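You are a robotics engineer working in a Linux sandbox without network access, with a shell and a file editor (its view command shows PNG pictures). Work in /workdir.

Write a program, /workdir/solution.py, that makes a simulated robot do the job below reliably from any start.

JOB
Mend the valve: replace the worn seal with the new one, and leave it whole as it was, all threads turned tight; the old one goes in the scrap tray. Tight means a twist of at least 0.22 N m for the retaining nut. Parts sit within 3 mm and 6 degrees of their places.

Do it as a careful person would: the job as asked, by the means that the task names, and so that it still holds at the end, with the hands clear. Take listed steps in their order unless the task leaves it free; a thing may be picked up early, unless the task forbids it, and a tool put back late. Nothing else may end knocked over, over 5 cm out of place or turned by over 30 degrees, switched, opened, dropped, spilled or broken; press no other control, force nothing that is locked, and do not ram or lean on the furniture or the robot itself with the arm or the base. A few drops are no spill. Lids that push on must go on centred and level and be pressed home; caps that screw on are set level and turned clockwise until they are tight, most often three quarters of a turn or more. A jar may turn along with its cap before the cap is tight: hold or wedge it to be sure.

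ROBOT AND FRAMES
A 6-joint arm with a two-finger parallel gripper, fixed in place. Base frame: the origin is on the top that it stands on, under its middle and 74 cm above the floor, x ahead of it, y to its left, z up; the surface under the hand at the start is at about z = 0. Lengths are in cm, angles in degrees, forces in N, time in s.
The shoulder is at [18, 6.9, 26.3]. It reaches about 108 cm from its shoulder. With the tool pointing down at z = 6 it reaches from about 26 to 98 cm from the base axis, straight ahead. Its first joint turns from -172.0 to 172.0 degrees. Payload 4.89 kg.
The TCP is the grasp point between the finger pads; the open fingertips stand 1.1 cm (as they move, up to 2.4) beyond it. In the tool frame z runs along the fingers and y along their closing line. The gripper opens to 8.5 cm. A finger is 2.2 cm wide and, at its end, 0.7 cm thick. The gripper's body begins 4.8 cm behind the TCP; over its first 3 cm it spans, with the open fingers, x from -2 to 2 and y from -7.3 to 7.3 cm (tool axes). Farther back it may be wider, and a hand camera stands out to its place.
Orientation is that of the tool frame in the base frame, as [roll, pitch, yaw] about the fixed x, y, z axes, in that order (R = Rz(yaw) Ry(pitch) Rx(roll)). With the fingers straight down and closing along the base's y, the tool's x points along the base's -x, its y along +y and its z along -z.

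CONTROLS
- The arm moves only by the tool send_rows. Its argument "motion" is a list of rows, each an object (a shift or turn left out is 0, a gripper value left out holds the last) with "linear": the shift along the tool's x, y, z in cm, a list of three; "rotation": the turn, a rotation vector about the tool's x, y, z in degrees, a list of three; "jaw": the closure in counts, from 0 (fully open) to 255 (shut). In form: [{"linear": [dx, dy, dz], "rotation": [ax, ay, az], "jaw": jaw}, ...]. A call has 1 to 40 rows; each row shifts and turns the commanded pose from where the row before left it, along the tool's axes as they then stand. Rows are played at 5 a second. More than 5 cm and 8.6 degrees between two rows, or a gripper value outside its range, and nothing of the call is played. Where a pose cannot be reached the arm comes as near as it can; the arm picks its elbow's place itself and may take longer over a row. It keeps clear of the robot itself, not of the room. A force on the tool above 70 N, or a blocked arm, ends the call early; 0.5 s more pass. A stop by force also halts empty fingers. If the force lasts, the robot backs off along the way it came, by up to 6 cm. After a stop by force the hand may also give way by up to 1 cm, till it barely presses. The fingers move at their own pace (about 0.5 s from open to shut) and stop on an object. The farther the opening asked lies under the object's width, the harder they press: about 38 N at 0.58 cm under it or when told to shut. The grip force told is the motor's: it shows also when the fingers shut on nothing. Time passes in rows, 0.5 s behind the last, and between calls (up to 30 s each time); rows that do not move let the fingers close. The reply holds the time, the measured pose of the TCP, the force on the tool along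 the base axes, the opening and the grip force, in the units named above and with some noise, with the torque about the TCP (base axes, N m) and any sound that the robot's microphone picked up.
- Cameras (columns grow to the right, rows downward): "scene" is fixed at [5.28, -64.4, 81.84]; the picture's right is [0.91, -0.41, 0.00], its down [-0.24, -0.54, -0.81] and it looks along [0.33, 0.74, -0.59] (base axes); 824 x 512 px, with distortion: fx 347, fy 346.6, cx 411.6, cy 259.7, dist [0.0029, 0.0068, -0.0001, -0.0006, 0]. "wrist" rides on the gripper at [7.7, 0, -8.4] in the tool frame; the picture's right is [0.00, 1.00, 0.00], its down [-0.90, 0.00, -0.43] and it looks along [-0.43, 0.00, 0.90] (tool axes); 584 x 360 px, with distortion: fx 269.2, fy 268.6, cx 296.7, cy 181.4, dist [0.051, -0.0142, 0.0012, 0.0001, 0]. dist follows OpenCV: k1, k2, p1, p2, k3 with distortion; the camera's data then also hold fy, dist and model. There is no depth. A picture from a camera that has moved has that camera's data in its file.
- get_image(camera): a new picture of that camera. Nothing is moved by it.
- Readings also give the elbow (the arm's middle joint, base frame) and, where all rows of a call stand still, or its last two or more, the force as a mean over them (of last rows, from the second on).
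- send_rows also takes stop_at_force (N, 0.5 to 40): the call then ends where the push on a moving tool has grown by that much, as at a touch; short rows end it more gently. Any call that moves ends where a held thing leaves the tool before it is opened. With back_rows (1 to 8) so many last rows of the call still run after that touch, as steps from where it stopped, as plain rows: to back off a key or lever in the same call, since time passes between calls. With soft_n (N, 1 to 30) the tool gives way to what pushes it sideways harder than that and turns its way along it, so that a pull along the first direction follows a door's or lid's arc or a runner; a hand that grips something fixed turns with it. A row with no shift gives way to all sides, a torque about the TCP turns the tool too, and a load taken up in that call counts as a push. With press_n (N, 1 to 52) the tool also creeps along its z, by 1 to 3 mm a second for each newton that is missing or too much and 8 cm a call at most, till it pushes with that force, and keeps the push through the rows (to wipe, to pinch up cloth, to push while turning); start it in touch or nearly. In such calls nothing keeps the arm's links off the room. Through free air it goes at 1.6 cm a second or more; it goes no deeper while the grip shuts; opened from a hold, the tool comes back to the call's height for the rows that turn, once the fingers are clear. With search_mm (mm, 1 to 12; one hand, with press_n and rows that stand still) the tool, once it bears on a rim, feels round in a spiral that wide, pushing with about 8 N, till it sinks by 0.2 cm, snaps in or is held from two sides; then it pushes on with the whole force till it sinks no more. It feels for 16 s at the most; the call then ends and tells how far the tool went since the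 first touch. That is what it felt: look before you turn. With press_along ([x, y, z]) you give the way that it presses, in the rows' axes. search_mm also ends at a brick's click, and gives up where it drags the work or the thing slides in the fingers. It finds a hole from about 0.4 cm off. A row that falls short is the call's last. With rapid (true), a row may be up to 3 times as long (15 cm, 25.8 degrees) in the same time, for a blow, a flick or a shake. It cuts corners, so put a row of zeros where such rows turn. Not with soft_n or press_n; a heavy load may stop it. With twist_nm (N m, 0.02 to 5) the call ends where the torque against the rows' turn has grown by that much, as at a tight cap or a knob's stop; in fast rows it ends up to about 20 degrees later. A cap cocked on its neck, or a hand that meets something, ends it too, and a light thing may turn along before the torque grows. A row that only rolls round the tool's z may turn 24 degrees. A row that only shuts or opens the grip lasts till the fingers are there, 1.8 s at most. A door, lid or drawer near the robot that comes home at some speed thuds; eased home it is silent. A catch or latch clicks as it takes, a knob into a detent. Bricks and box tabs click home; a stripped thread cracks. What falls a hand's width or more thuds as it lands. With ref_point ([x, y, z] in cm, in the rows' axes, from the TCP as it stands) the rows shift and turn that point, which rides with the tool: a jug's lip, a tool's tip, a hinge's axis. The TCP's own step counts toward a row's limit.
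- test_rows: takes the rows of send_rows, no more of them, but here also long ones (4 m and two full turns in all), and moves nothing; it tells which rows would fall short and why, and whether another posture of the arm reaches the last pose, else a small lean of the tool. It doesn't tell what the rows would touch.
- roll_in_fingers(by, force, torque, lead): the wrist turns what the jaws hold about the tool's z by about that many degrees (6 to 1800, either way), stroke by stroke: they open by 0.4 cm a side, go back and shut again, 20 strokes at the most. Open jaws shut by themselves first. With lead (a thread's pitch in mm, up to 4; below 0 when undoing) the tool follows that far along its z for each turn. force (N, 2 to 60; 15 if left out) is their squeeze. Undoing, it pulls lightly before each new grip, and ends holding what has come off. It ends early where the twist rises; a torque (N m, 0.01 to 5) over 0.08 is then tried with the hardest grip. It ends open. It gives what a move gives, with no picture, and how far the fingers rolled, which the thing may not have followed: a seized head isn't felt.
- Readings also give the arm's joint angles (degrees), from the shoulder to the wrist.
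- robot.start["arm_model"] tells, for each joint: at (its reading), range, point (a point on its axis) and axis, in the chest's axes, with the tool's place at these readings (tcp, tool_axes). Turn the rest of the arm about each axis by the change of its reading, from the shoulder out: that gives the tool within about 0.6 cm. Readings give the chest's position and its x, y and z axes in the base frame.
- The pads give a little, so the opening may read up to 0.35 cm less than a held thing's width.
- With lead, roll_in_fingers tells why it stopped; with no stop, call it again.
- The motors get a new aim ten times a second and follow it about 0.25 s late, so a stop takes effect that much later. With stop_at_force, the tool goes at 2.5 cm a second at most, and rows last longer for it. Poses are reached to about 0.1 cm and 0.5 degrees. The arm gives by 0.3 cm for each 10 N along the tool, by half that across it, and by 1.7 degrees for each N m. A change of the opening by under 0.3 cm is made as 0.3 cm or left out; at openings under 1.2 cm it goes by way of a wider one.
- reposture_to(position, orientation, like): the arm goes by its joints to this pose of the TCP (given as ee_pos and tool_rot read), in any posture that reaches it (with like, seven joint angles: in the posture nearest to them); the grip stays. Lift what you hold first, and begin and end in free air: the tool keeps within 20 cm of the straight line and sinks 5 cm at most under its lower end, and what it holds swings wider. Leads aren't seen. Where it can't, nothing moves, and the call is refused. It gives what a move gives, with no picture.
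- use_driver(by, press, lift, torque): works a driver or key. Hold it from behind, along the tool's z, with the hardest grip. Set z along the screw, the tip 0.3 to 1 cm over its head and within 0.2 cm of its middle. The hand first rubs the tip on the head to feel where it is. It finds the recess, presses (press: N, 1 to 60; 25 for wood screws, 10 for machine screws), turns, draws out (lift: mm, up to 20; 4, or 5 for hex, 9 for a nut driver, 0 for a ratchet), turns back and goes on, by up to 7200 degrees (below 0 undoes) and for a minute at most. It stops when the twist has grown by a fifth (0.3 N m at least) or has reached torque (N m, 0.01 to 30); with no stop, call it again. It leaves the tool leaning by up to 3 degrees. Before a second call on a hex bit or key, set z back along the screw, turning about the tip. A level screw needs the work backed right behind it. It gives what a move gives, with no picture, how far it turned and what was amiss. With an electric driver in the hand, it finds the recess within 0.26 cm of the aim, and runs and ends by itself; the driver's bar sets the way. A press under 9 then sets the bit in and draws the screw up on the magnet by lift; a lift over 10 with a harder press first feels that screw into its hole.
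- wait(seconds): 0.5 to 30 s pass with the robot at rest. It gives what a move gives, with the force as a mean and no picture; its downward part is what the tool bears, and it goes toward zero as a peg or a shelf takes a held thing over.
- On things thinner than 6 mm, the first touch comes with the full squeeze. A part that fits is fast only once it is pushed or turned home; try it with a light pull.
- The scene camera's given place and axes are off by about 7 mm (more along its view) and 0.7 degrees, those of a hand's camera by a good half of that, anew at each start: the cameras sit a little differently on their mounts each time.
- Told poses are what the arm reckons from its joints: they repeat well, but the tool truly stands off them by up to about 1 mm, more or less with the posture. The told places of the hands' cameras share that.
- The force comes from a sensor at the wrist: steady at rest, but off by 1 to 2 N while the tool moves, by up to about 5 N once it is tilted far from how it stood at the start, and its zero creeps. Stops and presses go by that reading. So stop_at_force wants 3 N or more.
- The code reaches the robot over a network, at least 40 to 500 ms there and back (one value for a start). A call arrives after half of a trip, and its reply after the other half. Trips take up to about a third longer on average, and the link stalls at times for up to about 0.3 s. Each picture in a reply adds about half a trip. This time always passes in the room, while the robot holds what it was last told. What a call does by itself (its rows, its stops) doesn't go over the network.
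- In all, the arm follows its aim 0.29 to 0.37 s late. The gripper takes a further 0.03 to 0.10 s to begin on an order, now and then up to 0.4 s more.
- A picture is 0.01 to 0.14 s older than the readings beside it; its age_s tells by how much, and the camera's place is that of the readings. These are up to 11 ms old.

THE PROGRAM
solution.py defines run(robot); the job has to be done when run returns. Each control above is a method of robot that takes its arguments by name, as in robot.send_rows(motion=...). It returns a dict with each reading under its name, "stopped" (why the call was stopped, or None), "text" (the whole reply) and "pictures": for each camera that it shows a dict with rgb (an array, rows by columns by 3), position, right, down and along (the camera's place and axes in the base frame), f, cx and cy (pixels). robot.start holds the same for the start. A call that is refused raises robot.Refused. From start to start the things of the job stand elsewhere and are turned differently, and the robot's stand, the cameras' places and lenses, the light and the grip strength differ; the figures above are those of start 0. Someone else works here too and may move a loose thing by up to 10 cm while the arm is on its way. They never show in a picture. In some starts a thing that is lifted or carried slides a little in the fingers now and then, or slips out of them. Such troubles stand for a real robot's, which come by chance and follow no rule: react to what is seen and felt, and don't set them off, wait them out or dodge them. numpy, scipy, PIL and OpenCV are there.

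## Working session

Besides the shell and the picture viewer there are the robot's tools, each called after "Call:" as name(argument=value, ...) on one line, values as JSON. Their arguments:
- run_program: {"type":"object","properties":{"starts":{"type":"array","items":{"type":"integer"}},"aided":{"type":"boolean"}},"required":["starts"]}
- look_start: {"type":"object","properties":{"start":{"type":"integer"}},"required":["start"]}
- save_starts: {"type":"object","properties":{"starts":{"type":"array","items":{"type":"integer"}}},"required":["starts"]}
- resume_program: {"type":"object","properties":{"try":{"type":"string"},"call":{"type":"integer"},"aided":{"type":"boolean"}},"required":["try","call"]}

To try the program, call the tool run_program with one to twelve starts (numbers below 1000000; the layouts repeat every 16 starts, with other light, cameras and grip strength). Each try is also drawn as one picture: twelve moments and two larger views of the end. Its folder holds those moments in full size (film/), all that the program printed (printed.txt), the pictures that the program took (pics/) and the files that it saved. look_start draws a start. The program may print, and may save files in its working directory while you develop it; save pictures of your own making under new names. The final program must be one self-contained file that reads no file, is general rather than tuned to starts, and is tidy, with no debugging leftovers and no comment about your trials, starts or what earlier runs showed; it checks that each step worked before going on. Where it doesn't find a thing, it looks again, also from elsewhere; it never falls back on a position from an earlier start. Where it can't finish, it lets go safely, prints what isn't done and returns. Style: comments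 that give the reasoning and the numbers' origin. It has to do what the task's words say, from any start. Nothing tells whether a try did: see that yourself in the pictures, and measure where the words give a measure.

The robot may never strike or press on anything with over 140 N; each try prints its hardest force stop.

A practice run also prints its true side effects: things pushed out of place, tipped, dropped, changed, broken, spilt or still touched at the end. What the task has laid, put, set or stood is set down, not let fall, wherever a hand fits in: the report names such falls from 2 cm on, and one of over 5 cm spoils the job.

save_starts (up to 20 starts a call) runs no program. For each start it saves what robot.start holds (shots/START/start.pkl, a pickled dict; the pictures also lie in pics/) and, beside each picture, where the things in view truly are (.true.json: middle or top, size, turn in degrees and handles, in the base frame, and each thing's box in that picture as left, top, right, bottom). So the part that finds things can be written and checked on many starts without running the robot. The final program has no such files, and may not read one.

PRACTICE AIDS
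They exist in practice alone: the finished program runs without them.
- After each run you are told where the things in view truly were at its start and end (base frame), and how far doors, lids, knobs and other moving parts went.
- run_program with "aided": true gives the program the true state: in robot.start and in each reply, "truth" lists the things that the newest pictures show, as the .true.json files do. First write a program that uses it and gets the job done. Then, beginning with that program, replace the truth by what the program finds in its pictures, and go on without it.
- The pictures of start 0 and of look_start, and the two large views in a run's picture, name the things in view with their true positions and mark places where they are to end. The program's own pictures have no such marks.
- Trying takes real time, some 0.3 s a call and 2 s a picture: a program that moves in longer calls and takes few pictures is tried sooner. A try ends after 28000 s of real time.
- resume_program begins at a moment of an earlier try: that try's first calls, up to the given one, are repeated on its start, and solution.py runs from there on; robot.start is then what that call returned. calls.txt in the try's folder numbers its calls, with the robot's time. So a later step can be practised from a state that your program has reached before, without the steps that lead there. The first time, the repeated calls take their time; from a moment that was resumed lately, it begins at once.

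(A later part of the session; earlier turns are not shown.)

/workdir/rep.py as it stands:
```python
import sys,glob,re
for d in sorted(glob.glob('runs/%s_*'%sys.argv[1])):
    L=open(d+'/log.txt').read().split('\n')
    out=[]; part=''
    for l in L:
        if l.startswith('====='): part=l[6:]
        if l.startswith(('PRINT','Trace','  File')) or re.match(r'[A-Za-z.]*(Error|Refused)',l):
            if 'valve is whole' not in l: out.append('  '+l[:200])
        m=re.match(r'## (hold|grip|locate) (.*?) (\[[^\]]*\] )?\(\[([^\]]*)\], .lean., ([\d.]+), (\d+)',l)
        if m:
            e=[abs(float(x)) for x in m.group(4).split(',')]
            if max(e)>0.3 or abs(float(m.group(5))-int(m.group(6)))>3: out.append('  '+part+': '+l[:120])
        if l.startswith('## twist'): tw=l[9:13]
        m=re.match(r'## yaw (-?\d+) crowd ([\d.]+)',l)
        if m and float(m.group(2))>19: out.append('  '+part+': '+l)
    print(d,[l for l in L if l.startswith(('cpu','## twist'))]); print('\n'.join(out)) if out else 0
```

```bash
cd /workdir && python3 rep.py 028; awk '/===== piston/{f=1} f' runs/028_start54/log.txt | grep -v " test \| look " | cut -c1-190 | head -90
```

```text
runs/028_start38 ['## twist 0.66', 'cpu 9.592542993']
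  worn seal scrap: ## yaw -45 crowd 24.3
  worn seal scrap: ## yaw -95 crowd 21.7
  new seal put_on: ## yaw -45 crowd 24.3
runs/028_start46 ['## twist 0.75', 'cpu 11.596211174']
  : ## yaw 15 crowd 25.0
  new seal put_on: ## hold new seal ([-0.25, -0.08, 0.27], 'lean', 9.0, 1)
  PRINT new seal: it has slid in the fingers; trying again
  new seal put_on: ## hold new seal ([-0.24, -0.08, 0.26], 'lean', 9.0, 1)
  new seal put_on: ## hold new seal ([-0.21, -0.2, 0.29], 'lean', 0.0, 9)
  new seal put_on: ## yaw 15 crowd 25.0
  piston put_on: ## yaw 15 crowd 25.0
  float put_on: ## yaw 15 crowd 25.0
  retaining nut put_on: ## yaw 15 crowd 25.0
  retaining nut put_on: ## yaw 15 crowd 25.0
  flush button put_on: ## yaw 15 crowd 25.0
runs/028_start47 ['## twist 0.55', 'cpu 20.10356463']
  : ## yaw 15 crowd 25.7
  flush button park: ## yaw -35 crowd 19.3
  worn seal scrap: ## hold worn seal ([-0.04, -0.05, 0.33], 'lean', 0.0, 0)
  new seal put_on: ## grip new seal ([6.32, 4.64, 0.0], 'lean', 0.0, 0)
  PRINT new seal: the fingers are empty; trying again
  new seal put_on: ## yaw 15 crowd 25.0
  new seal put_on: ## yaw 15 crowd 25.0
  piston put_on: ## yaw 15 crowd 25.0
  float put_on: ## yaw 15 crowd 25.0
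  retaining nut put_on: ## yaw 15 crowd 25.0
  retaining nut put_on: ## yaw 15 crowd 25.0
  flush button put_on: ## yaw -35 crowd 19.3
  flush button put_on: ## yaw 15 crowd 25.0
runs/028_start54 ['cpu 109.123905979']
  : ## yaw 135 crowd 21.0
  PRINT piston: it slipped out of the fingers; trying again
  piston park: ## yaw 135 crowd 21.0
  PRINT piston: it slipped out of the fingers; trying again
  piston park: ## yaw 135 crowd 21.0
  PRINT piston: it slipped out of the fingers; trying again
  piston park: ## yaw 135 crowd 21.0
  PRINT Stopped: the piston is nowhere to be seen. Not done: take off the piston; lay the worn seal in the scrap tray; put on the new seal; put on the piston; put on the float; put on the retaining nut;
runs/028_start64 ['## twist 0.6799999999999999', 'cpu 20.31804147']
  worn seal scrap: ## yaw 25 crowd 22.8
  new seal put_on: ## grip new seal ([-8.32, -2.94, -0.0], 'lean', 0.0, 0)
  PRINT new seal: the fingers are empty; trying again
  piston put_on: ## yaw 5 crowd 23.3
  piston put_on: ## yaw 65 crowd 25.7
runs/028_start65 ['## twist 0.57', 'cpu 9.854496236']
  : ## yaw 15 crowd 22.3
  flush button park: ## yaw -15 crowd 20.0
  worn seal scrap: ## yaw 95 crowd 24.8
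  worn seal scrap: ## hold worn seal ([-0.02, -0.1, 0.31], 'lean', 0.0, 1)
  new seal put_on: ## yaw 15 crowd 22.3
  piston put_on: ## yaw 15 crowd 22.3
  float put_on: ## yaw 15 crowd 22.3
  retaining nut put_on: ## yaw 15 crowd 22.3
  retaining nut put_on: ## yaw 15 crowd 22.3
  flush button put_on: ## yaw -15 crowd 20.0
  flush button put_on: ## yaw 15 crowd 22.3
runs/028_start66 ['## twist 0.5700000000000001', 'cpu 10.218170999000002']
  : ## yaw 15 crowd 23.0
  flush button park: ## yaw 15 crowd 20.0
  worn seal scrap: ## yaw -5 crowd 21.0
  worn seal scrap: ## yaw -15 crowd 21.3
  new seal put_on: ## yaw -5 crowd 21.0
  new seal put_on: ## yaw 15 crowd 23.0
  piston put_on: ## yaw 15 crowd 23.0
  float put_on: ## yaw 15 crowd 23.0
  float put_on: ## yaw -15 crowd 30.0
  retaining nut put_on: ## yaw 15 crowd 23.0
  retaining nut put_on: ## yaw 15 crowd 23.0
  flush button put_on: ## grip flush button ([6.95, 3.19, -0.05], 'lean', 0.0, 0)
  PRINT flush button: the fingers did not close on it; trying again
  flush button put_on: ## yaw 15 crowd 20.0
  flush button put_on: ## yaw 15 crowd 23.0
runs/028_start67 ['## twist 0.6900000000000001', 'cpu 89.76907233']
  retaining nut park: ## hold retaining nut ([0.04, -0.05, 0.31], 'lean', 0.0, 1)
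  worn seal scrap: ## hold worn seal ([-0.09, -0.08, 0.35], 'lean', 0.0, 0)
  worn seal scrap: ## yaw 105 crowd 22.9
  PRINT piston: it slipped out of the fingers; trying again
  PRINT float: it is no longer where it was seen; trying again
runs/028_start68 ['## twist 0.6799999999999999', 'cpu 10.472676371999999']
  : ## yaw 35 crowd 22.3
  flush button park: ## yaw -25 crowd 19.7
  worn seal scrap: ## yaw 105 crowd 19.3
  worn seal scrap: ## hold worn seal ([0.04, 0.03, 0.38], 'lean', 0.0, 0)
  worn seal scrap: ## hold worn seal ([-0.07, 0.06, 0.39], 'lean', 0.0, 0)
  new seal put_on: ## yaw 105 crowd 19.3
  new seal put_on: ## yaw 35 crowd 22.3
  piston put_on: ## yaw 35 crowd 22.3
  piston put_on: ## yaw 105 crowd 22.7
  float put_on: ## yaw 35 crowd 22.3
  float put_on: ## yaw 105 crowd 22.7
  float put_on: ## yaw 135 crowd 23.3
  retaining nut put_on: ## yaw 35 crowd 22.3
  retaining nut put_on: ## yaw 35 crowd 22.3
  flush button put_on: ## yaw -25 crowd 19.7
  flush button put_on: ## yaw 35 crowd 22.3
runs/028_start69 ['## twist 0.75', 'cpu 10.261071859000001']
  : ## yaw 125 crowd 25.0
  flush button park: ## yaw -15 crowd 19.7
  float park: ## yaw 135 crowd 20.0
  worn seal scrap: ## yaw -35 crowd 23.7
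  new seal put_on: ## yaw -35 crowd 23.7
  new seal put_on: ## yaw 125 crowd 25.0
  piston put_on: ## yaw 125 crowd 25.0
  float put_on: ## yaw 135 crowd 20.0
  float put_on: ## yaw 125 crowd 25.0
  retaining nut put_on: ## yaw 125 crowd 25.0
  retaining nut put_on: ## yaw 125 crowd 25.0
  flush button put_on: ## yaw -15 crowd 19.7
  flush button put_on: ## yaw 125 crowd 25.0
runs/028_start70 ['## twist 0.49', 'cpu 26.711081775']
  worn seal scrap: ## yaw -105 crowd 21.7
  worn seal scrap: ## yaw 115 crowd 25.2
  new seal put_on: ## yaw -105 crowd 21.7
  PRINT float: it is no longer where it was seen; trying again
  PRINT float: it slipped out of the fingers; trying again
runs/028_start71 ['## twist 0.58', 'cpu 10.181905373']
  : ## yaw 15 crowd 24.0
  worn seal scrap: ## yaw -25 crowd 21.3
  worn seal scrap: ## yaw 75 crowd 23.4
  worn seal scrap: ## hold worn seal ([0.03, -0.09, 0.34], 'lean', 0.0, 2)
  new seal put_on: ## yaw -25 crowd 21.3
  new seal put_on: ## yaw 15 crowd 24.0
  PRINT piston: it is no longer where it was seen; trying again
  piston put_on: ## yaw 15 crowd 24.0
  float put_on: ## yaw 15 crowd 24.0
  retaining nut put_on: ## yaw 15 crowd 24.0
  retaining nut put_on: ## yaw 15 crowd 24.0
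  flush button put_on: ## yaw 15 crowd 24.0
===== piston park
## yaw -55 crowd 17.0
91 take_from_stem/travel 361.0 [18.04, 38.89, 13.09] F [-0.4, -1.6, 1.2] Tz 0.13 w 7.16   
92 take_from_stem/jaws 362.4 [18.04, 38.89, 13.09] F [-0.3, -1.5, 1.1] Tz 0.12 w 7.48   
93 take_from_stem/go 365.7 [23.11, 40.08, 9.93] F [-0.8, -1.3, 1.1] Tz 0.08 w 7.48   
## grip piston ([-0.06, -0.05, 0.0], 'lean', 0.0, 0)
94 grip/jaws 367.2 [23.08, 40.07, 9.97] F [-0.8, -1.6, 1.8] Tz 0.1 w 5.39   
95 take_from_stem/shift 374.2 [23.07, 40.07, 24.31] F [-0.6, -1.6, 0.0] Tz 0.11 w 5.39 ([0.4, 0.1, -0.8], 0)  
## hold piston ([-0.1, -0.06, 0.08], 'lean', 0.0, 0)
## park [26.0, -4.0, 0.0]
## yaw 75 crowd 5.0
99 hover/travel 379.1 [49.63, 35.79, 25.49] F [-0.2, 0.5, 2.1] Tz 0.01 w 0.0 ([-8.7, -7.1, -22.6], 96) ['heard: thud'] stopped in row 19: the held thing left the tool; t
PRINT piston: it slipped out of the fingers; trying again
100 clear_hand/jaws 380.7 [49.63, 35.79, 25.47] F [-0.6, 0.4, 2.3] Tz -0.02 w 1.48   
101 clear_hand/shift 382.8 [49.61, 35.77, 27.98] F [-0.3, 0.5, 1.7] Tz -0.03 w 1.48   
## yaw 135 crowd 21.0
104 side_view/travel 387.8 [33.51, 48.26, 24.05] F [1.6, 2.0, 0.0] Tz 0.05 w 1.48   
105 side_view/jaws 389.5 [33.52, 48.26, 24.06] F [1.5, 2.0, 0.0] Tz 0.06 w 8.53   
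## stemfit piston 1 0.26 19.81
## height piston None [-1.4, 7.0]
107 locate/jaws 391.1 [33.51, 48.26, 24.06] F [1.5, 2.1, 0.0] Tz 0.06 w 8.53   
109 suspects/look_from 397.1 [22.95, 40.53, 45.94] F [-0.5, -0.4, -0.2] Tz 0.0 w 8.53   
112 suspects/look_from 401.2 [28.78, 53.01, 43.98] F [-0.4, -0.4, -0.1] Tz 0.02 w 8.53   
115 suspects/look_from 407.9 [23.47, 40.15, 46.06] F [-0.3, 0.2, -0.1] Tz 0.02 w 8.53   
118 suspects/look_from 410.2 [23.24, 40.13, 30.93] F [0.0, 0.3, 0.0] Tz 0.05 w 8.53   
121 suspects/look_from 415.1 [22.48, 38.39, 37.99] F [-0.4, -0.3, -0.2] Tz 0.0 w 8.53   
124 suspects/look_from 420.2 [23.36, 40.09, 28.02] F [-0.5, -0.3, 0.4] Tz 0.01 w 8.53   
127 suspects/look_from 425.3 [22.52, 38.31, 27.96] F [-0.3, 0.0, 0.0] Tz 0.0 w 8.53   
## newcomers [[41.0, 29.0, 0.0], [37.0, 29.0, 0.0], [25.0, 45.0, 0.0], [42.0, 33.0, 0.0], [29.0, 40.0, 0.0], [42.0, 25.0, 0.0]] [40.5, 29.2, 2.8]
130 look_at/look_from 431.6 [39.54, 34.24, 30.04] F [-0.3, -0.0, 0.2] Tz 0.01 w 8.53   
133 look_at/look_from 436.3 [36.31, 25.19, 30.03] F [-0.2, -0.1, 0.3] Tz 0.01 w 8.53   
136 look_at/look_from 441.0 [41.59, 30.42, 30.03] F [-0.5, -0.3, 0.3] Tz 0.01 w 8.53   
## fallen piston 3 [41.0, 29.0, 0.0] 0.73 ([-0.06, -0.05, -0.05], 'lean', 94.0, 93)
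## locate piston [42.0, 31.22, 2.93] ([-0.06, -0.05, -0.05], 'lean', 94.0, 93)
## righting [40.14, 28.77, 3.59] turned 13 tilt 30 -> -64 goal 0 cost 37.5
148 take_fallen/travel 451.2 [37.13, 24.81, 21.65] F [-1.1, -1.3, 1.6] Tz 0.0 w 8.53   
149 take_fallen/jaws 452.8 [37.12, 24.8, 21.63] F [-1.1, -1.5, 1.6] Tz 0.0 w 6.79   
150 take_from_table/take_fallen 462.0 [40.12, 28.8, 3.55] F [-1.3, -2.0, 2.1] Tz 0.0 w 6.79   
## grip piston ([-0.09, -0.01, -0.09], 'lean', 94.0, 93)
151 grip/jaws 463.5 [40.12, 28.79, 3.59] F [-1.4, -1.6, 2.0] Tz 0.02 w 5.37   
152 take_fallen/go 465.7 [41.0, 28.22, 6.62] F [-1.5, -1.6, 0.5] Tz -0.04 w 5.37 ([0.4, 0.5, -0.8], 93)  
## hold piston ([-0.11, -0.09, -0.02], 'lean', 94.0, 93)
## park [22.0, -14.0, 0.0]
## yaw -85 crowd 1.0
156 hover/travel 468.6 [41.01, 28.23, 25.14] F [-1.1, -1.6, 0.9] Tz -0.02 w 0.0 ([7.9, 8.5, -22.5], 0) ['heard: thud'] stopped in row 8: the held thing left the tool; th
PRINT piston: it slipped out of the fingers; trying again
157 clear_hand/jaws 470.1 [41.01, 28.23, 25.14] F [-1.2, -1.6, 1.1] Tz 0.0 w 1.48   
158 clear_hand/shift 472.4 [40.99, 28.21, 28.02] F [-1.2, -1.4, 1.1] Tz -0.01 w 1.48   
## yaw 135 crowd 21.0
161 side_view/travel 478.9 [33.59, 48.28, 24.11] F [1.2, 2.0, 0.5] Tz 0.04 w 1.48   
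162 side_view/jaws 480.6 [33.59, 48.28, 24.11] F [1.2, 2.1, 0.6] Tz 0.04 w 8.53   
## stemfit piston 1 0.23 19.89
## height piston None [0.0, 5.2]
164 locate/jaws 482.2 [33.59, 48.28, 24.11] F [1.2, 2.1, 0.5] Tz 0.04 w 8.53   
166 look_at/look_from 491.0 [38.19, 35.43, 29.88] F [-0.3, 0.4, 0.4] Tz 0.0 w 8.53   
167 look_at/look_from 492.6 [38.31, 34.81, 30.03] F [-0.3, 0.3, 0.5] Tz -0.01 w 8.53   
170 look_at/look_from 497.1 [35.92, 25.2, 29.98] F [-0.4, 0.2, 0.4] Tz 0.01 w 8.53   
173 look_at/look_from 501.8 [41.48, 30.39, 29.98] F [-0.9, -0.3, 0.5] Tz 0.0 w 8.53   
## fallen piston 3 [40.0, 29.0, 0.0] 0 None
176 suspects/look_from 510.2 [22.96, 40.49, 45.97] F [-0.6, -0.2, 0.4] Tz 0.0 w 8.53   
179 suspects/look_from 514.3 [28.86, 52.99, 44.03] F [-0.4, -0.2, 0.5] Tz 0.04 w 8.53   
182 suspects/look_from 521.0 [23.42, 40.22, 46.13] F [-0.2, 0.2, 0.3] Tz 0.01 w 8.53   
185 suspects/look_from 523.3 [23.37, 40.03, 30.93] F [-0.3, 0.4, 0.2] Tz 0.0 w 8.53   
188 suspects/look_from 528.1 [22.45, 38.45, 38.04] F [-0.3, -0.1, 0.2] Tz 0.0 w 8.53   
191 suspects/look_from 533.2 [23.3, 40.16, 27.91] F [-0.5, -0.2, 0.9] Tz 0.03 w 8.53   
194 suspects/look_from 538.3 [22.61, 38.27, 28.01] F [-0.5, 0.2, 0.9] Tz 0.02 w 8.53   
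## newcomers [[51.0, 37.0, 0.0], [46.0, 37.0, 0.0], [29.0, 40.0, 0.0], [25.0, 45.0, 0.0], [21.0, 36.0, 0.0], [18.0, 39.0, 0.0]] [48.9, 36.7, 2.6]
197 look_at/look_from 544.5 [49.02, 42.23, 29.93] F [-0.6, 0.0, 0.3] Tz 0.0 w 8.53   
200 look_at/look_from 549.3 [45.2, 33.99, 29.94] F [-0.3, 0.2, 0.7] Tz -0.01 w 8.53   
203 look_at/look_from 554.0 [50.4, 39.23, 29.96] F [-0.8, -0.3, 0.4] Tz 0.01 w 8.53   
## fallen piston 3 [51.0, 37.0, 0.0] 0.84 ([-0.05, -0.06, -0.09], 'lean', 0.0, 0)
## locate piston [48.85, 36.64, -0.09] ([-0.05, -0.06, -0.09], 'lean', 0.0, 0)
## yaw 85 crowd 5.3
207 take_standing/travel 562.7 [50.87, 34.0, 10.44] F [-0.1, 0.9, 2.9] Tz 0.06 w 8.53   
209 take_standing/jaws 564.4 [50.86, 34.0, 10.44] F [-0.0, 1.0, 3.0] Tz 0.04 w 7.39   
210 take_standing/go 568.4 [49.15, 36.3, 3.41] F [-0.1, 1.0, 2.8] Tz 0.05 w 7.39   
## grip piston ([-0.03, -0.06, 0.0], 'lean', 0.0, 0)
211 grip/jaws 570.1 [49.16, 36.29, 3.43] F [0.0, 0.9, 2.9] Tz 0.07 w 5.31   
## park [18.0, 4.0, 0.0]
## yaw 75 crowd 10.2
214 hover/travel 573.7 [44.78, 40.98, 28.0] F [-0.2, 1.0, 2.8] Tz 0.05 w 0.0 ([12.2, -4.6, -25.0], 95) ['heard: thud'] stopped in row 12: the held thing left the tool; t
PRINT piston: it slipped out of the fingers; trying again
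215 clear_hand/jaws 575.2 [44.76, 40.99, 27.99] F [-0.2, 0.9, 2.6] Tz 0.04 w 1.48  ['heard: thud'] 
216 clear_hand/shift 576.5 [44.76, 40.99, 28.0] F [-0.2, 0.9, 2.6] Tz 0.03 w 1.48  ['heard: thud'] 
## yaw 135 crowd 21.0
219 side_view/travel 581.1 [33.56, 48.31, 24.08] F [0.9, 1.9, 0.7] Tz 0.08 w 1.48   
220 side_view/jaws 582.9 [33.56, 48.31, 24.09] F [1.0, 1.9, 0.8] Tz 0.08 w 8.53   
## stemfit piston 1 0.25 19.87
## height piston None [-74.0, -68.8]
222 locate/jaws 584.4 [33.56, 48.31, 24.09] F [1.0, 1.9, 0.7] Tz 0.05 w 8.53   
```

```bash
cd /workdir && grep -H "held thing left\|held thing le\|the held" runs/0[12]*_start*/log.txt | grep -v "/jaws" | sed 's/runs\///; s/\/log.txt//; s/F \[[^]]*\] Tz [-0-9.]* //' | cut -c1-190
```

```text
014_start0:134 carry 404.8 [46.99, -43.76, 21.14] w 0.0 19.0 ([-1.9, 1.7, -18.5], 0, -44.0)  stopped in row 5: the held thing left the tool; the commanded pose is 
014_start2:79 carry 349.5 [64.11, -12.56, 27.1] w 0.0 21.8 ([1.2, 10.4, -24.5], 0, 2.0) ['heard: thud'] stopped in row 7: the held thing left the tool; the commanded pose is 
014_start5:58 lift 138.7 [49.8, -3.48, 18.54] w 4.8 37.1 ([0.2, 0.3, -4.9], 0, 0.0)  stopped in row 7: the held thing left the tool; the commanded pose is 
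014_start5:60 go 139.8 [49.79, -3.47, 25.29] w 0.0 30.2 ([0.2, 0.3, -11.7], 0, 0.0)  stopped in row 3: the held thing left the tool; the commanded pose is 
014_start7:59 lift 300.7 [60.01, 6.72, 21.27] w 2.92 39.8 ([-0.0, -0.0, -7.7], 0, 4.0)  stopped in row 9: the held thing left the tool; the commanded pose is 
014_start7:75 lift 327.5 [59.91, 6.36, 19.5] w 4.64 39.5 ([0.1, 0.4, -10.3], 0, 0.0)  stopped in row 14: the held thing left the tool; the commanded pose is
020_start33:58 hover/travel 296.2 [40.99, 12.74, 18.66] w 0.0 ([-1.7, -1.4, -17.3], 0) ['heard: thud'] stopped in row 25: the held thing left the tool; t
023_start44:59 hover/travel 314.2 [59.67, -20.61, 28.03] w 0.0 ([1.2, 1.3, -26.6], 0) ['heard: thud'] stopped in row 16: the held thing left the tool; t
023_start46:75 hover/travel 370.3 [56.64, -30.43, 11.41] w 0.49 ([5.5, 4.1, -9.6], 0) ['heard: thud'] stopped in row 17: the held thing left the tool; t
023_start46:142 hover/travel 515.4 [68.71, -15.0, 28.0] w 0.0 ([0.9, 2.8, -25.6], 39) ['heard: thud'] stopped in row 8: the held thing left the tool; th
023_start47:39 hover/travel 69.8 [40.92, -10.23, 11.99] w 0.0 ([-6.3, -9.2, -10.5], 14) ['heard: thud'] stopped in row 16: the held thing left the tool; t
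023_start58:275 put_on/travel 805.3 [30.18, -46.57, 20.15] w 0.0 ([-0.1, 0.1, -18.8], 0) ['heard: thud'] stopped in row 7: the held thing left the tool; th
026_start51:88 hover/travel 170.5 [41.77, -9.71, 27.89] w 0.0 ([2.8, -1.6, -26.4], 0) ['heard: thud'] stopped in row 13: the held thing left the tool; t
027_start49:553 hover/travel 686.1 [65.98, 18.73, 18.68] w 0.0 ([-3.7, -0.6, -17.3], 0) ['heard: thud'] stopped in row 6: the held thing left the tool; th
027_start51:260 park/set_down 451.0 [53.04, -23.42, 9.7] w 0.0 ([2.0, -3.4, -7.6], 68)  stopped in row 3: the held thing left the tool; th
027_start51:309 hover/travel 561.5 [46.01, -16.92, 27.96] w 0.0 ([11.9, -1.4, -25.7], 110) ['heard: thud'] stopped in row 18: the held thing left the tool; t
028_start54:99 hover/travel 379.1 [49.63, 35.79, 25.49] w 0.0 ([-8.7, -7.1, -22.6], 96) ['heard: thud'] stopped in row 19: the held thing left the tool; t
028_start54:156 hover/travel 468.6 [41.01, 28.23, 25.14] w 0.0 ([7.9, 8.5, -22.5], 0) ['heard: thud'] stopped in row 8: the held thing left the tool; th
028_start54:214 hover/travel 573.7 [44.78, 40.98, 28.0] w 0.0 ([12.2, -4.6, -25.0], 95) ['heard: thud'] stopped in row 12: the held thing left the tool; t
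028_start67:167 put_on/travel 524.2 [43.0, -19.59, 20.3] w 0.0 ([-0.9, 1.8, -17.5], 93) ['heard: thud'] stopped in row 7: the held thing left the tool; th
028_start70:206 put_on/travel 597.7 [31.35, 50.99, 35.04] w 0.0 ([-0.5, -4.9, -32.8], 11) ['heard: thud'] stopped in row 23: the held thing left the tool; t
```

```bash
cd /workdir && grep -v " test \| look " runs/028_start46/log.txt | awk '/===== new seal/{f=1} /===== piston put/{f=0} f' | cut -c1-170 | head -50; for s in 47 64; do echo; grep -v " test " runs/028_start$s/log.txt | awk '/===== new seal/{f=1} /PRINT/{if(f){print;exit}} f' | cut -c1-170; done; echo; grep -v " test " runs/028_start66/log.txt | awk '/===== flush button put/{f=1} /PRINT/{if(f){print;exit}} f' | cut -c1-170
```

```text
===== new seal put_on
115 locate/jaws 455.9 [70.53, -21.67, 30.03] F [1.0, 0.0, 0.2] Tz -0.01 w 8.5   
117 look_at/look_from 458.9 [67.99, -9.74, 29.95] F [0.8, -0.0, 0.2] Tz -0.01 w 8.5   
## locate new seal [71.33, -4.79, 0.0] ([-0.07, 0.01, 0.0], 'lean', 0.0, 0)
## yaw -15 crowd 7.6
121 take_standing/travel 466.1 [67.8, -3.52, 9.96] F [1.7, 2.1, 0.4] Tz -0.31 w 8.5   
123 take_standing/jaws 468.8 [67.79, -3.52, 9.97] F [1.8, 2.0, 0.5] Tz -0.33 w 5.6   
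124 take_standing/go 473.1 [70.58, -4.48, 3.09] F [1.7, 1.8, 0.2] Tz -0.28 w 5.6   
## grip new seal ([-0.07, 0.02, 0.0], 'lean', 0.0, 0)
125 grip/jaws 479.6 [70.57, -4.47, 3.11] F [1.5, 1.6, 1.0] Tz -0.26 w 3.15   
126 take_standing/go 481.9 [70.54, -4.48, 10.05] F [1.4, 1.4, -0.7] Tz -0.25 w 3.15 ([1.0, -0.2, -2.3], 0)  
## hold new seal ([-0.21, -0.03, -0.04], 'lean', 0.0, 0)
## yaw 45 crowd 17.0
130 put_on/travel 487.9 [54.29, -8.58, 25.12] F [2.7, 1.6, 0.6] Tz -0.02 w 3.15 ([0.8, 0.5, -2.6], 1)  
## hold new seal ([-0.25, -0.08, 0.27], 'lean', 9.0, 1)
PRINT new seal: it has slid in the fingers; trying again
132 clear_hand/shift 491.5 [54.3, -8.58, 28.01] F [2.3, 1.7, 0.0] Tz -0.07 w 3.15 ([0.8, 0.5, -2.6], 1)  
## hold new seal ([-0.24, -0.08, 0.26], 'lean', 9.0, 1)
## park [-6.0, -26.0, 0.0]
## yaw 85 crowd 0.3
136 hover/travel 498.3 [48.35, -34.96, 11.99] F [2.2, 1.7, 1.1] Tz -0.02 w 3.15 ([0.9, 1.0, -2.5], 9)  
## hold new seal ([-0.21, -0.2, 0.29], 'lean', 0.0, 9)
138 park/set_down 502.9 [48.16, -35.01, 5.51] F [2.1, 1.5, 1.5] Tz -0.01 w 3.11 ([1.0, 1.3, -4.7], 0)  
139 set_down/shift 505.9 [48.11, -35.04, 3.66] F [1.9, 0.8, 2.4] Tz -0.01 w 3.11 ([1.1, 1.3, -3.0], 0)  stopped in row 11: the force on the tool changed b
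140 set_down/jaws 507.8 [48.19, -34.99, 3.55] F [2.2, 1.5, 1.4] Tz -0.03 w 5.0 ([0.9, 1.4, -2.8], 0)  
141 set_down/shift 510.3 [48.17, -34.96, 11.64] F [2.4, 1.8, 0.9] Tz 0.0 w 5.0   
142 locate/jaws 512.2 [48.17, -34.97, 11.63] F [2.4, 1.7, 0.8] Tz -0.03 w 8.5   
144 look_at/look_from 517.0 [43.22, -29.06, 30.06] F [0.5, -0.7, 0.6] Tz 0.0 w 8.5   
## locate new seal [49.0, -33.6, 0.0] ([-0.1, 0.0, 0.0], 'lean', 0.0, 0)
## yaw 75 crowd 1.0
148 take_standing/travel 523.3 [45.91, -35.81, 9.93] F [1.9, 1.2, 1.1] Tz -0.05 w 8.5   
150 take_standing/jaws 525.9 [45.91, -35.81, 9.95] F [2.0, 1.4, 1.1] Tz -0.07 w 5.6   
151 take_standing/go 530.3 [48.41, -34.11, 2.99] F [1.8, 1.2, 0.6] Tz -0.05 w 5.6   
## grip new seal ([-0.07, 0.03, 0.0], 'lean', 0.0, 0)
152 grip/jaws 532.1 [48.38, -34.13, 2.99] F [1.9, 1.3, 1.2] Tz -0.04 w 3.25   stopped in row 3: the held thing left the tool; th
153 take_standing/go 534.4 [48.39, -34.12, 9.97] F [1.9, 1.3, 0.4] Tz -0.08 w 3.18 ([0.7, 0.5, -2.2], 0)  
## hold new seal ([-0.06, -0.03, -0.02], 'lean', 0.0, 0)
## yaw 45 crowd 17.0
157 put_on/travel 541.0 [54.18, -8.6, 24.97] F [1.9, 1.4, 0.6] Tz -0.07 w 3.18 ([0.7, 0.5, -2.2], 0)  
## hold new seal ([-0.04, -0.03, -0.02], 'lean', 1.0, 0)
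159 bring/put_on 543.6 [54.24, -8.65, 23.85] F [1.3, 1.4, 0.9] Tz -0.1 w 3.18 ([0.8, 0.5, -2.2], 0)  
160 lower_to/shift 547.1 [54.24, -8.67, 21.91] F [1.9, 1.6, 0.7] Tz -0.09 w 3.46 ([0.8, 0.6, -2.1], 0)  
161 slide_on_seal/shift 551.2 [54.25, -8.72, 19.82] F [2.1, 1.9, 14.7] Tz -0.08 w 3.46 ([0.8, 0.5, -2.1], 0)  
162 slide_on_seal/jaws 553.1 [54.25, -8.73, 19.8] F [2.4, 1.2, 14.7] Tz -0.03 w 3.46 ([0.8, 0.5, -2.1], 1)  
163 slide_on_seal/shift 558.2 [54.19, -8.74, 9.54] F [5.3, 3.6, 15.0] Tz -0.07 w 3.46 ([0.8, 0.5, -2.1], 1)  
164 slide_on_seal/shift 561.8 [54.2, -8.71, 7.96] F [2.6, 1.6, 2.1] Tz -0.07 w 3.46 ([0.8, 0.5, -2.2], 0)  stopped in row 13: the force on the tool changed b
165 put_on/jaws 563.7 [54.1, -8.67, 7.94] F [1.9, 1.4, 0.9] Tz -0.09 w 5.6 ([0.9, 0.5, -2.1], 0)  
166 put_on/go 565.8 [50.01, -11.55, 10.91] F [2.2, 1.6, 0.1] Tz -0.07 w 5.6   
## yaw 15 crowd 25.0
169 side_view/travel 570.9 [41.98, -8.67, 24.06] F [1.9, 1.1, 0.8] Tz -0.12 w 5.6   

===== new seal put_on
115 locate/jaws 430.4 [86.96, -7.2, 30.06] F [-0.2, 1.2, -0.2] Tz -0.01 w 8.48   
117 look_at/look_from 433.2 [69.9, -4.85, 29.98] F [-0.8, 0.3, -0.0] Tz -0.02 w 8.48   
118 look ['look_from', 'look']
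## locate new seal [72.8, 0.24, 0.0] ([0.0, -0.06, 0.0], 'lean', 0.0, 0)
## yaw 135 crowd 4.3
121 take_standing/travel 440.1 [75.51, -2.33, 9.98] F [-0.3, -1.0, 1.1] Tz -0.07 w 8.48   
122 look ['take_standing', 'look']
123 take_standing/jaws 442.3 [75.51, -2.32, 9.99] F [-0.3, -0.8, 0.9] Tz -0.06 w 5.6   
124 take_standing/go 446.4 [73.45, -0.32, 2.99] F [-0.4, -0.7, 0.4] Tz -0.06 w 5.6   
## grip new seal ([6.32, 4.64, 0.0], 'lean', 0.0, 0)
125 grip/jaws 448.1 [73.45, -0.33, 3.0] F [-0.2, -0.7, 0.3] Tz -0.06 w 3.08   
126 take_standing/go 450.2 [73.45, -0.34, 9.98] F [-0.6, -0.3, 0.1] Tz -0.06 w 3.08 ([-7.0, -4.1, -9.2], 0)  
127 look ['take_standing', 'look']
PRINT new seal: the fingers are empty; trying again

===== new seal put_on
120 locate/jaws 432.4 [73.19, -46.21, 30.0] F [-0.2, 0.8, 0.5] Tz -0.04 w 8.47   
122 look_at/look_from 434.9 [60.23, -35.85, 30.01] F [-0.6, 0.6, 0.3] Tz -0.02 w 8.47   
123 look ['look_from', 'look']
## locate new seal [65.35, -32.86, 0.0] ([0.05, -0.06, 0.0], 'lean', 0.0, 0)
## yaw 35 crowd 3.3
126 take_standing/travel 439.9 [61.51, -33.24, 10.01] F [-0.1, 2.7, -0.8] Tz -0.27 w 8.47   
127 look ['take_standing', 'look']
128 take_standing/jaws 441.8 [61.51, -33.23, 10.0] F [-0.1, 2.7, -0.8] Tz -0.26 w 5.68   
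129 take_standing/go 445.9 [64.48, -32.94, 2.99] F [-0.2, 2.7, -0.6] Tz -0.31 w 5.64   
## grip new seal ([-8.32, -2.94, -0.0], 'lean', 0.0, 0)
130 grip/jaws 447.5 [64.53, -32.97, 2.98] F [-0.3, 2.6, -0.9] Tz -0.25 w 3.16   
131 take_standing/go 449.5 [64.53, -32.95, 10.02] F [-0.4, 2.5, -1.3] Tz -0.28 w 3.16 ([9.2, 3.1, -9.2], 0)  
132 look ['take_standing', 'look']
PRINT new seal: the fingers are empty; trying again

===== flush button put_on
246 locate/jaws 803.6 [43.33, 1.18, 24.12] F [-0.1, 0.4, 0.1] Tz -0.06 w 8.43   
248 look_at/look_from 806.3 [45.14, -11.86, 29.93] F [0.1, 0.1, -0.3] Tz -0.01 w 8.43   
249 look ['look_from', 'look']
## locate flush button [49.04, -7.23, 0.0] ([0.04, -0.03, -0.05], 'lean', 0.0, 0)
## yaw -5 crowd 9.7
252 take_standing/travel 811.9 [49.1, -7.29, 9.91] F [-1.0, 0.9, 0.4] Tz 0.0 w 8.43   
253 look ['take_standing', 'look']
254 take_standing/jaws 814.0 [49.09, -7.3, 9.9] F [-0.9, 0.8, 0.4] Tz -0.01 w 6.45   
255 take_standing/go 817.9 [49.1, -7.19, 2.81] F [0.3, 0.9, 0.1] Tz -0.01 w 6.45   
## grip flush button ([6.95, 3.19, -0.05], 'lean', 0.0, 0)
256 grip/jaws 819.8 [49.1, -7.2, 2.91] F [0.0, 0.9, -0.2] Tz 0.0 w 0.0   
PRINT flush button: the fingers did not close on it; trying again
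```

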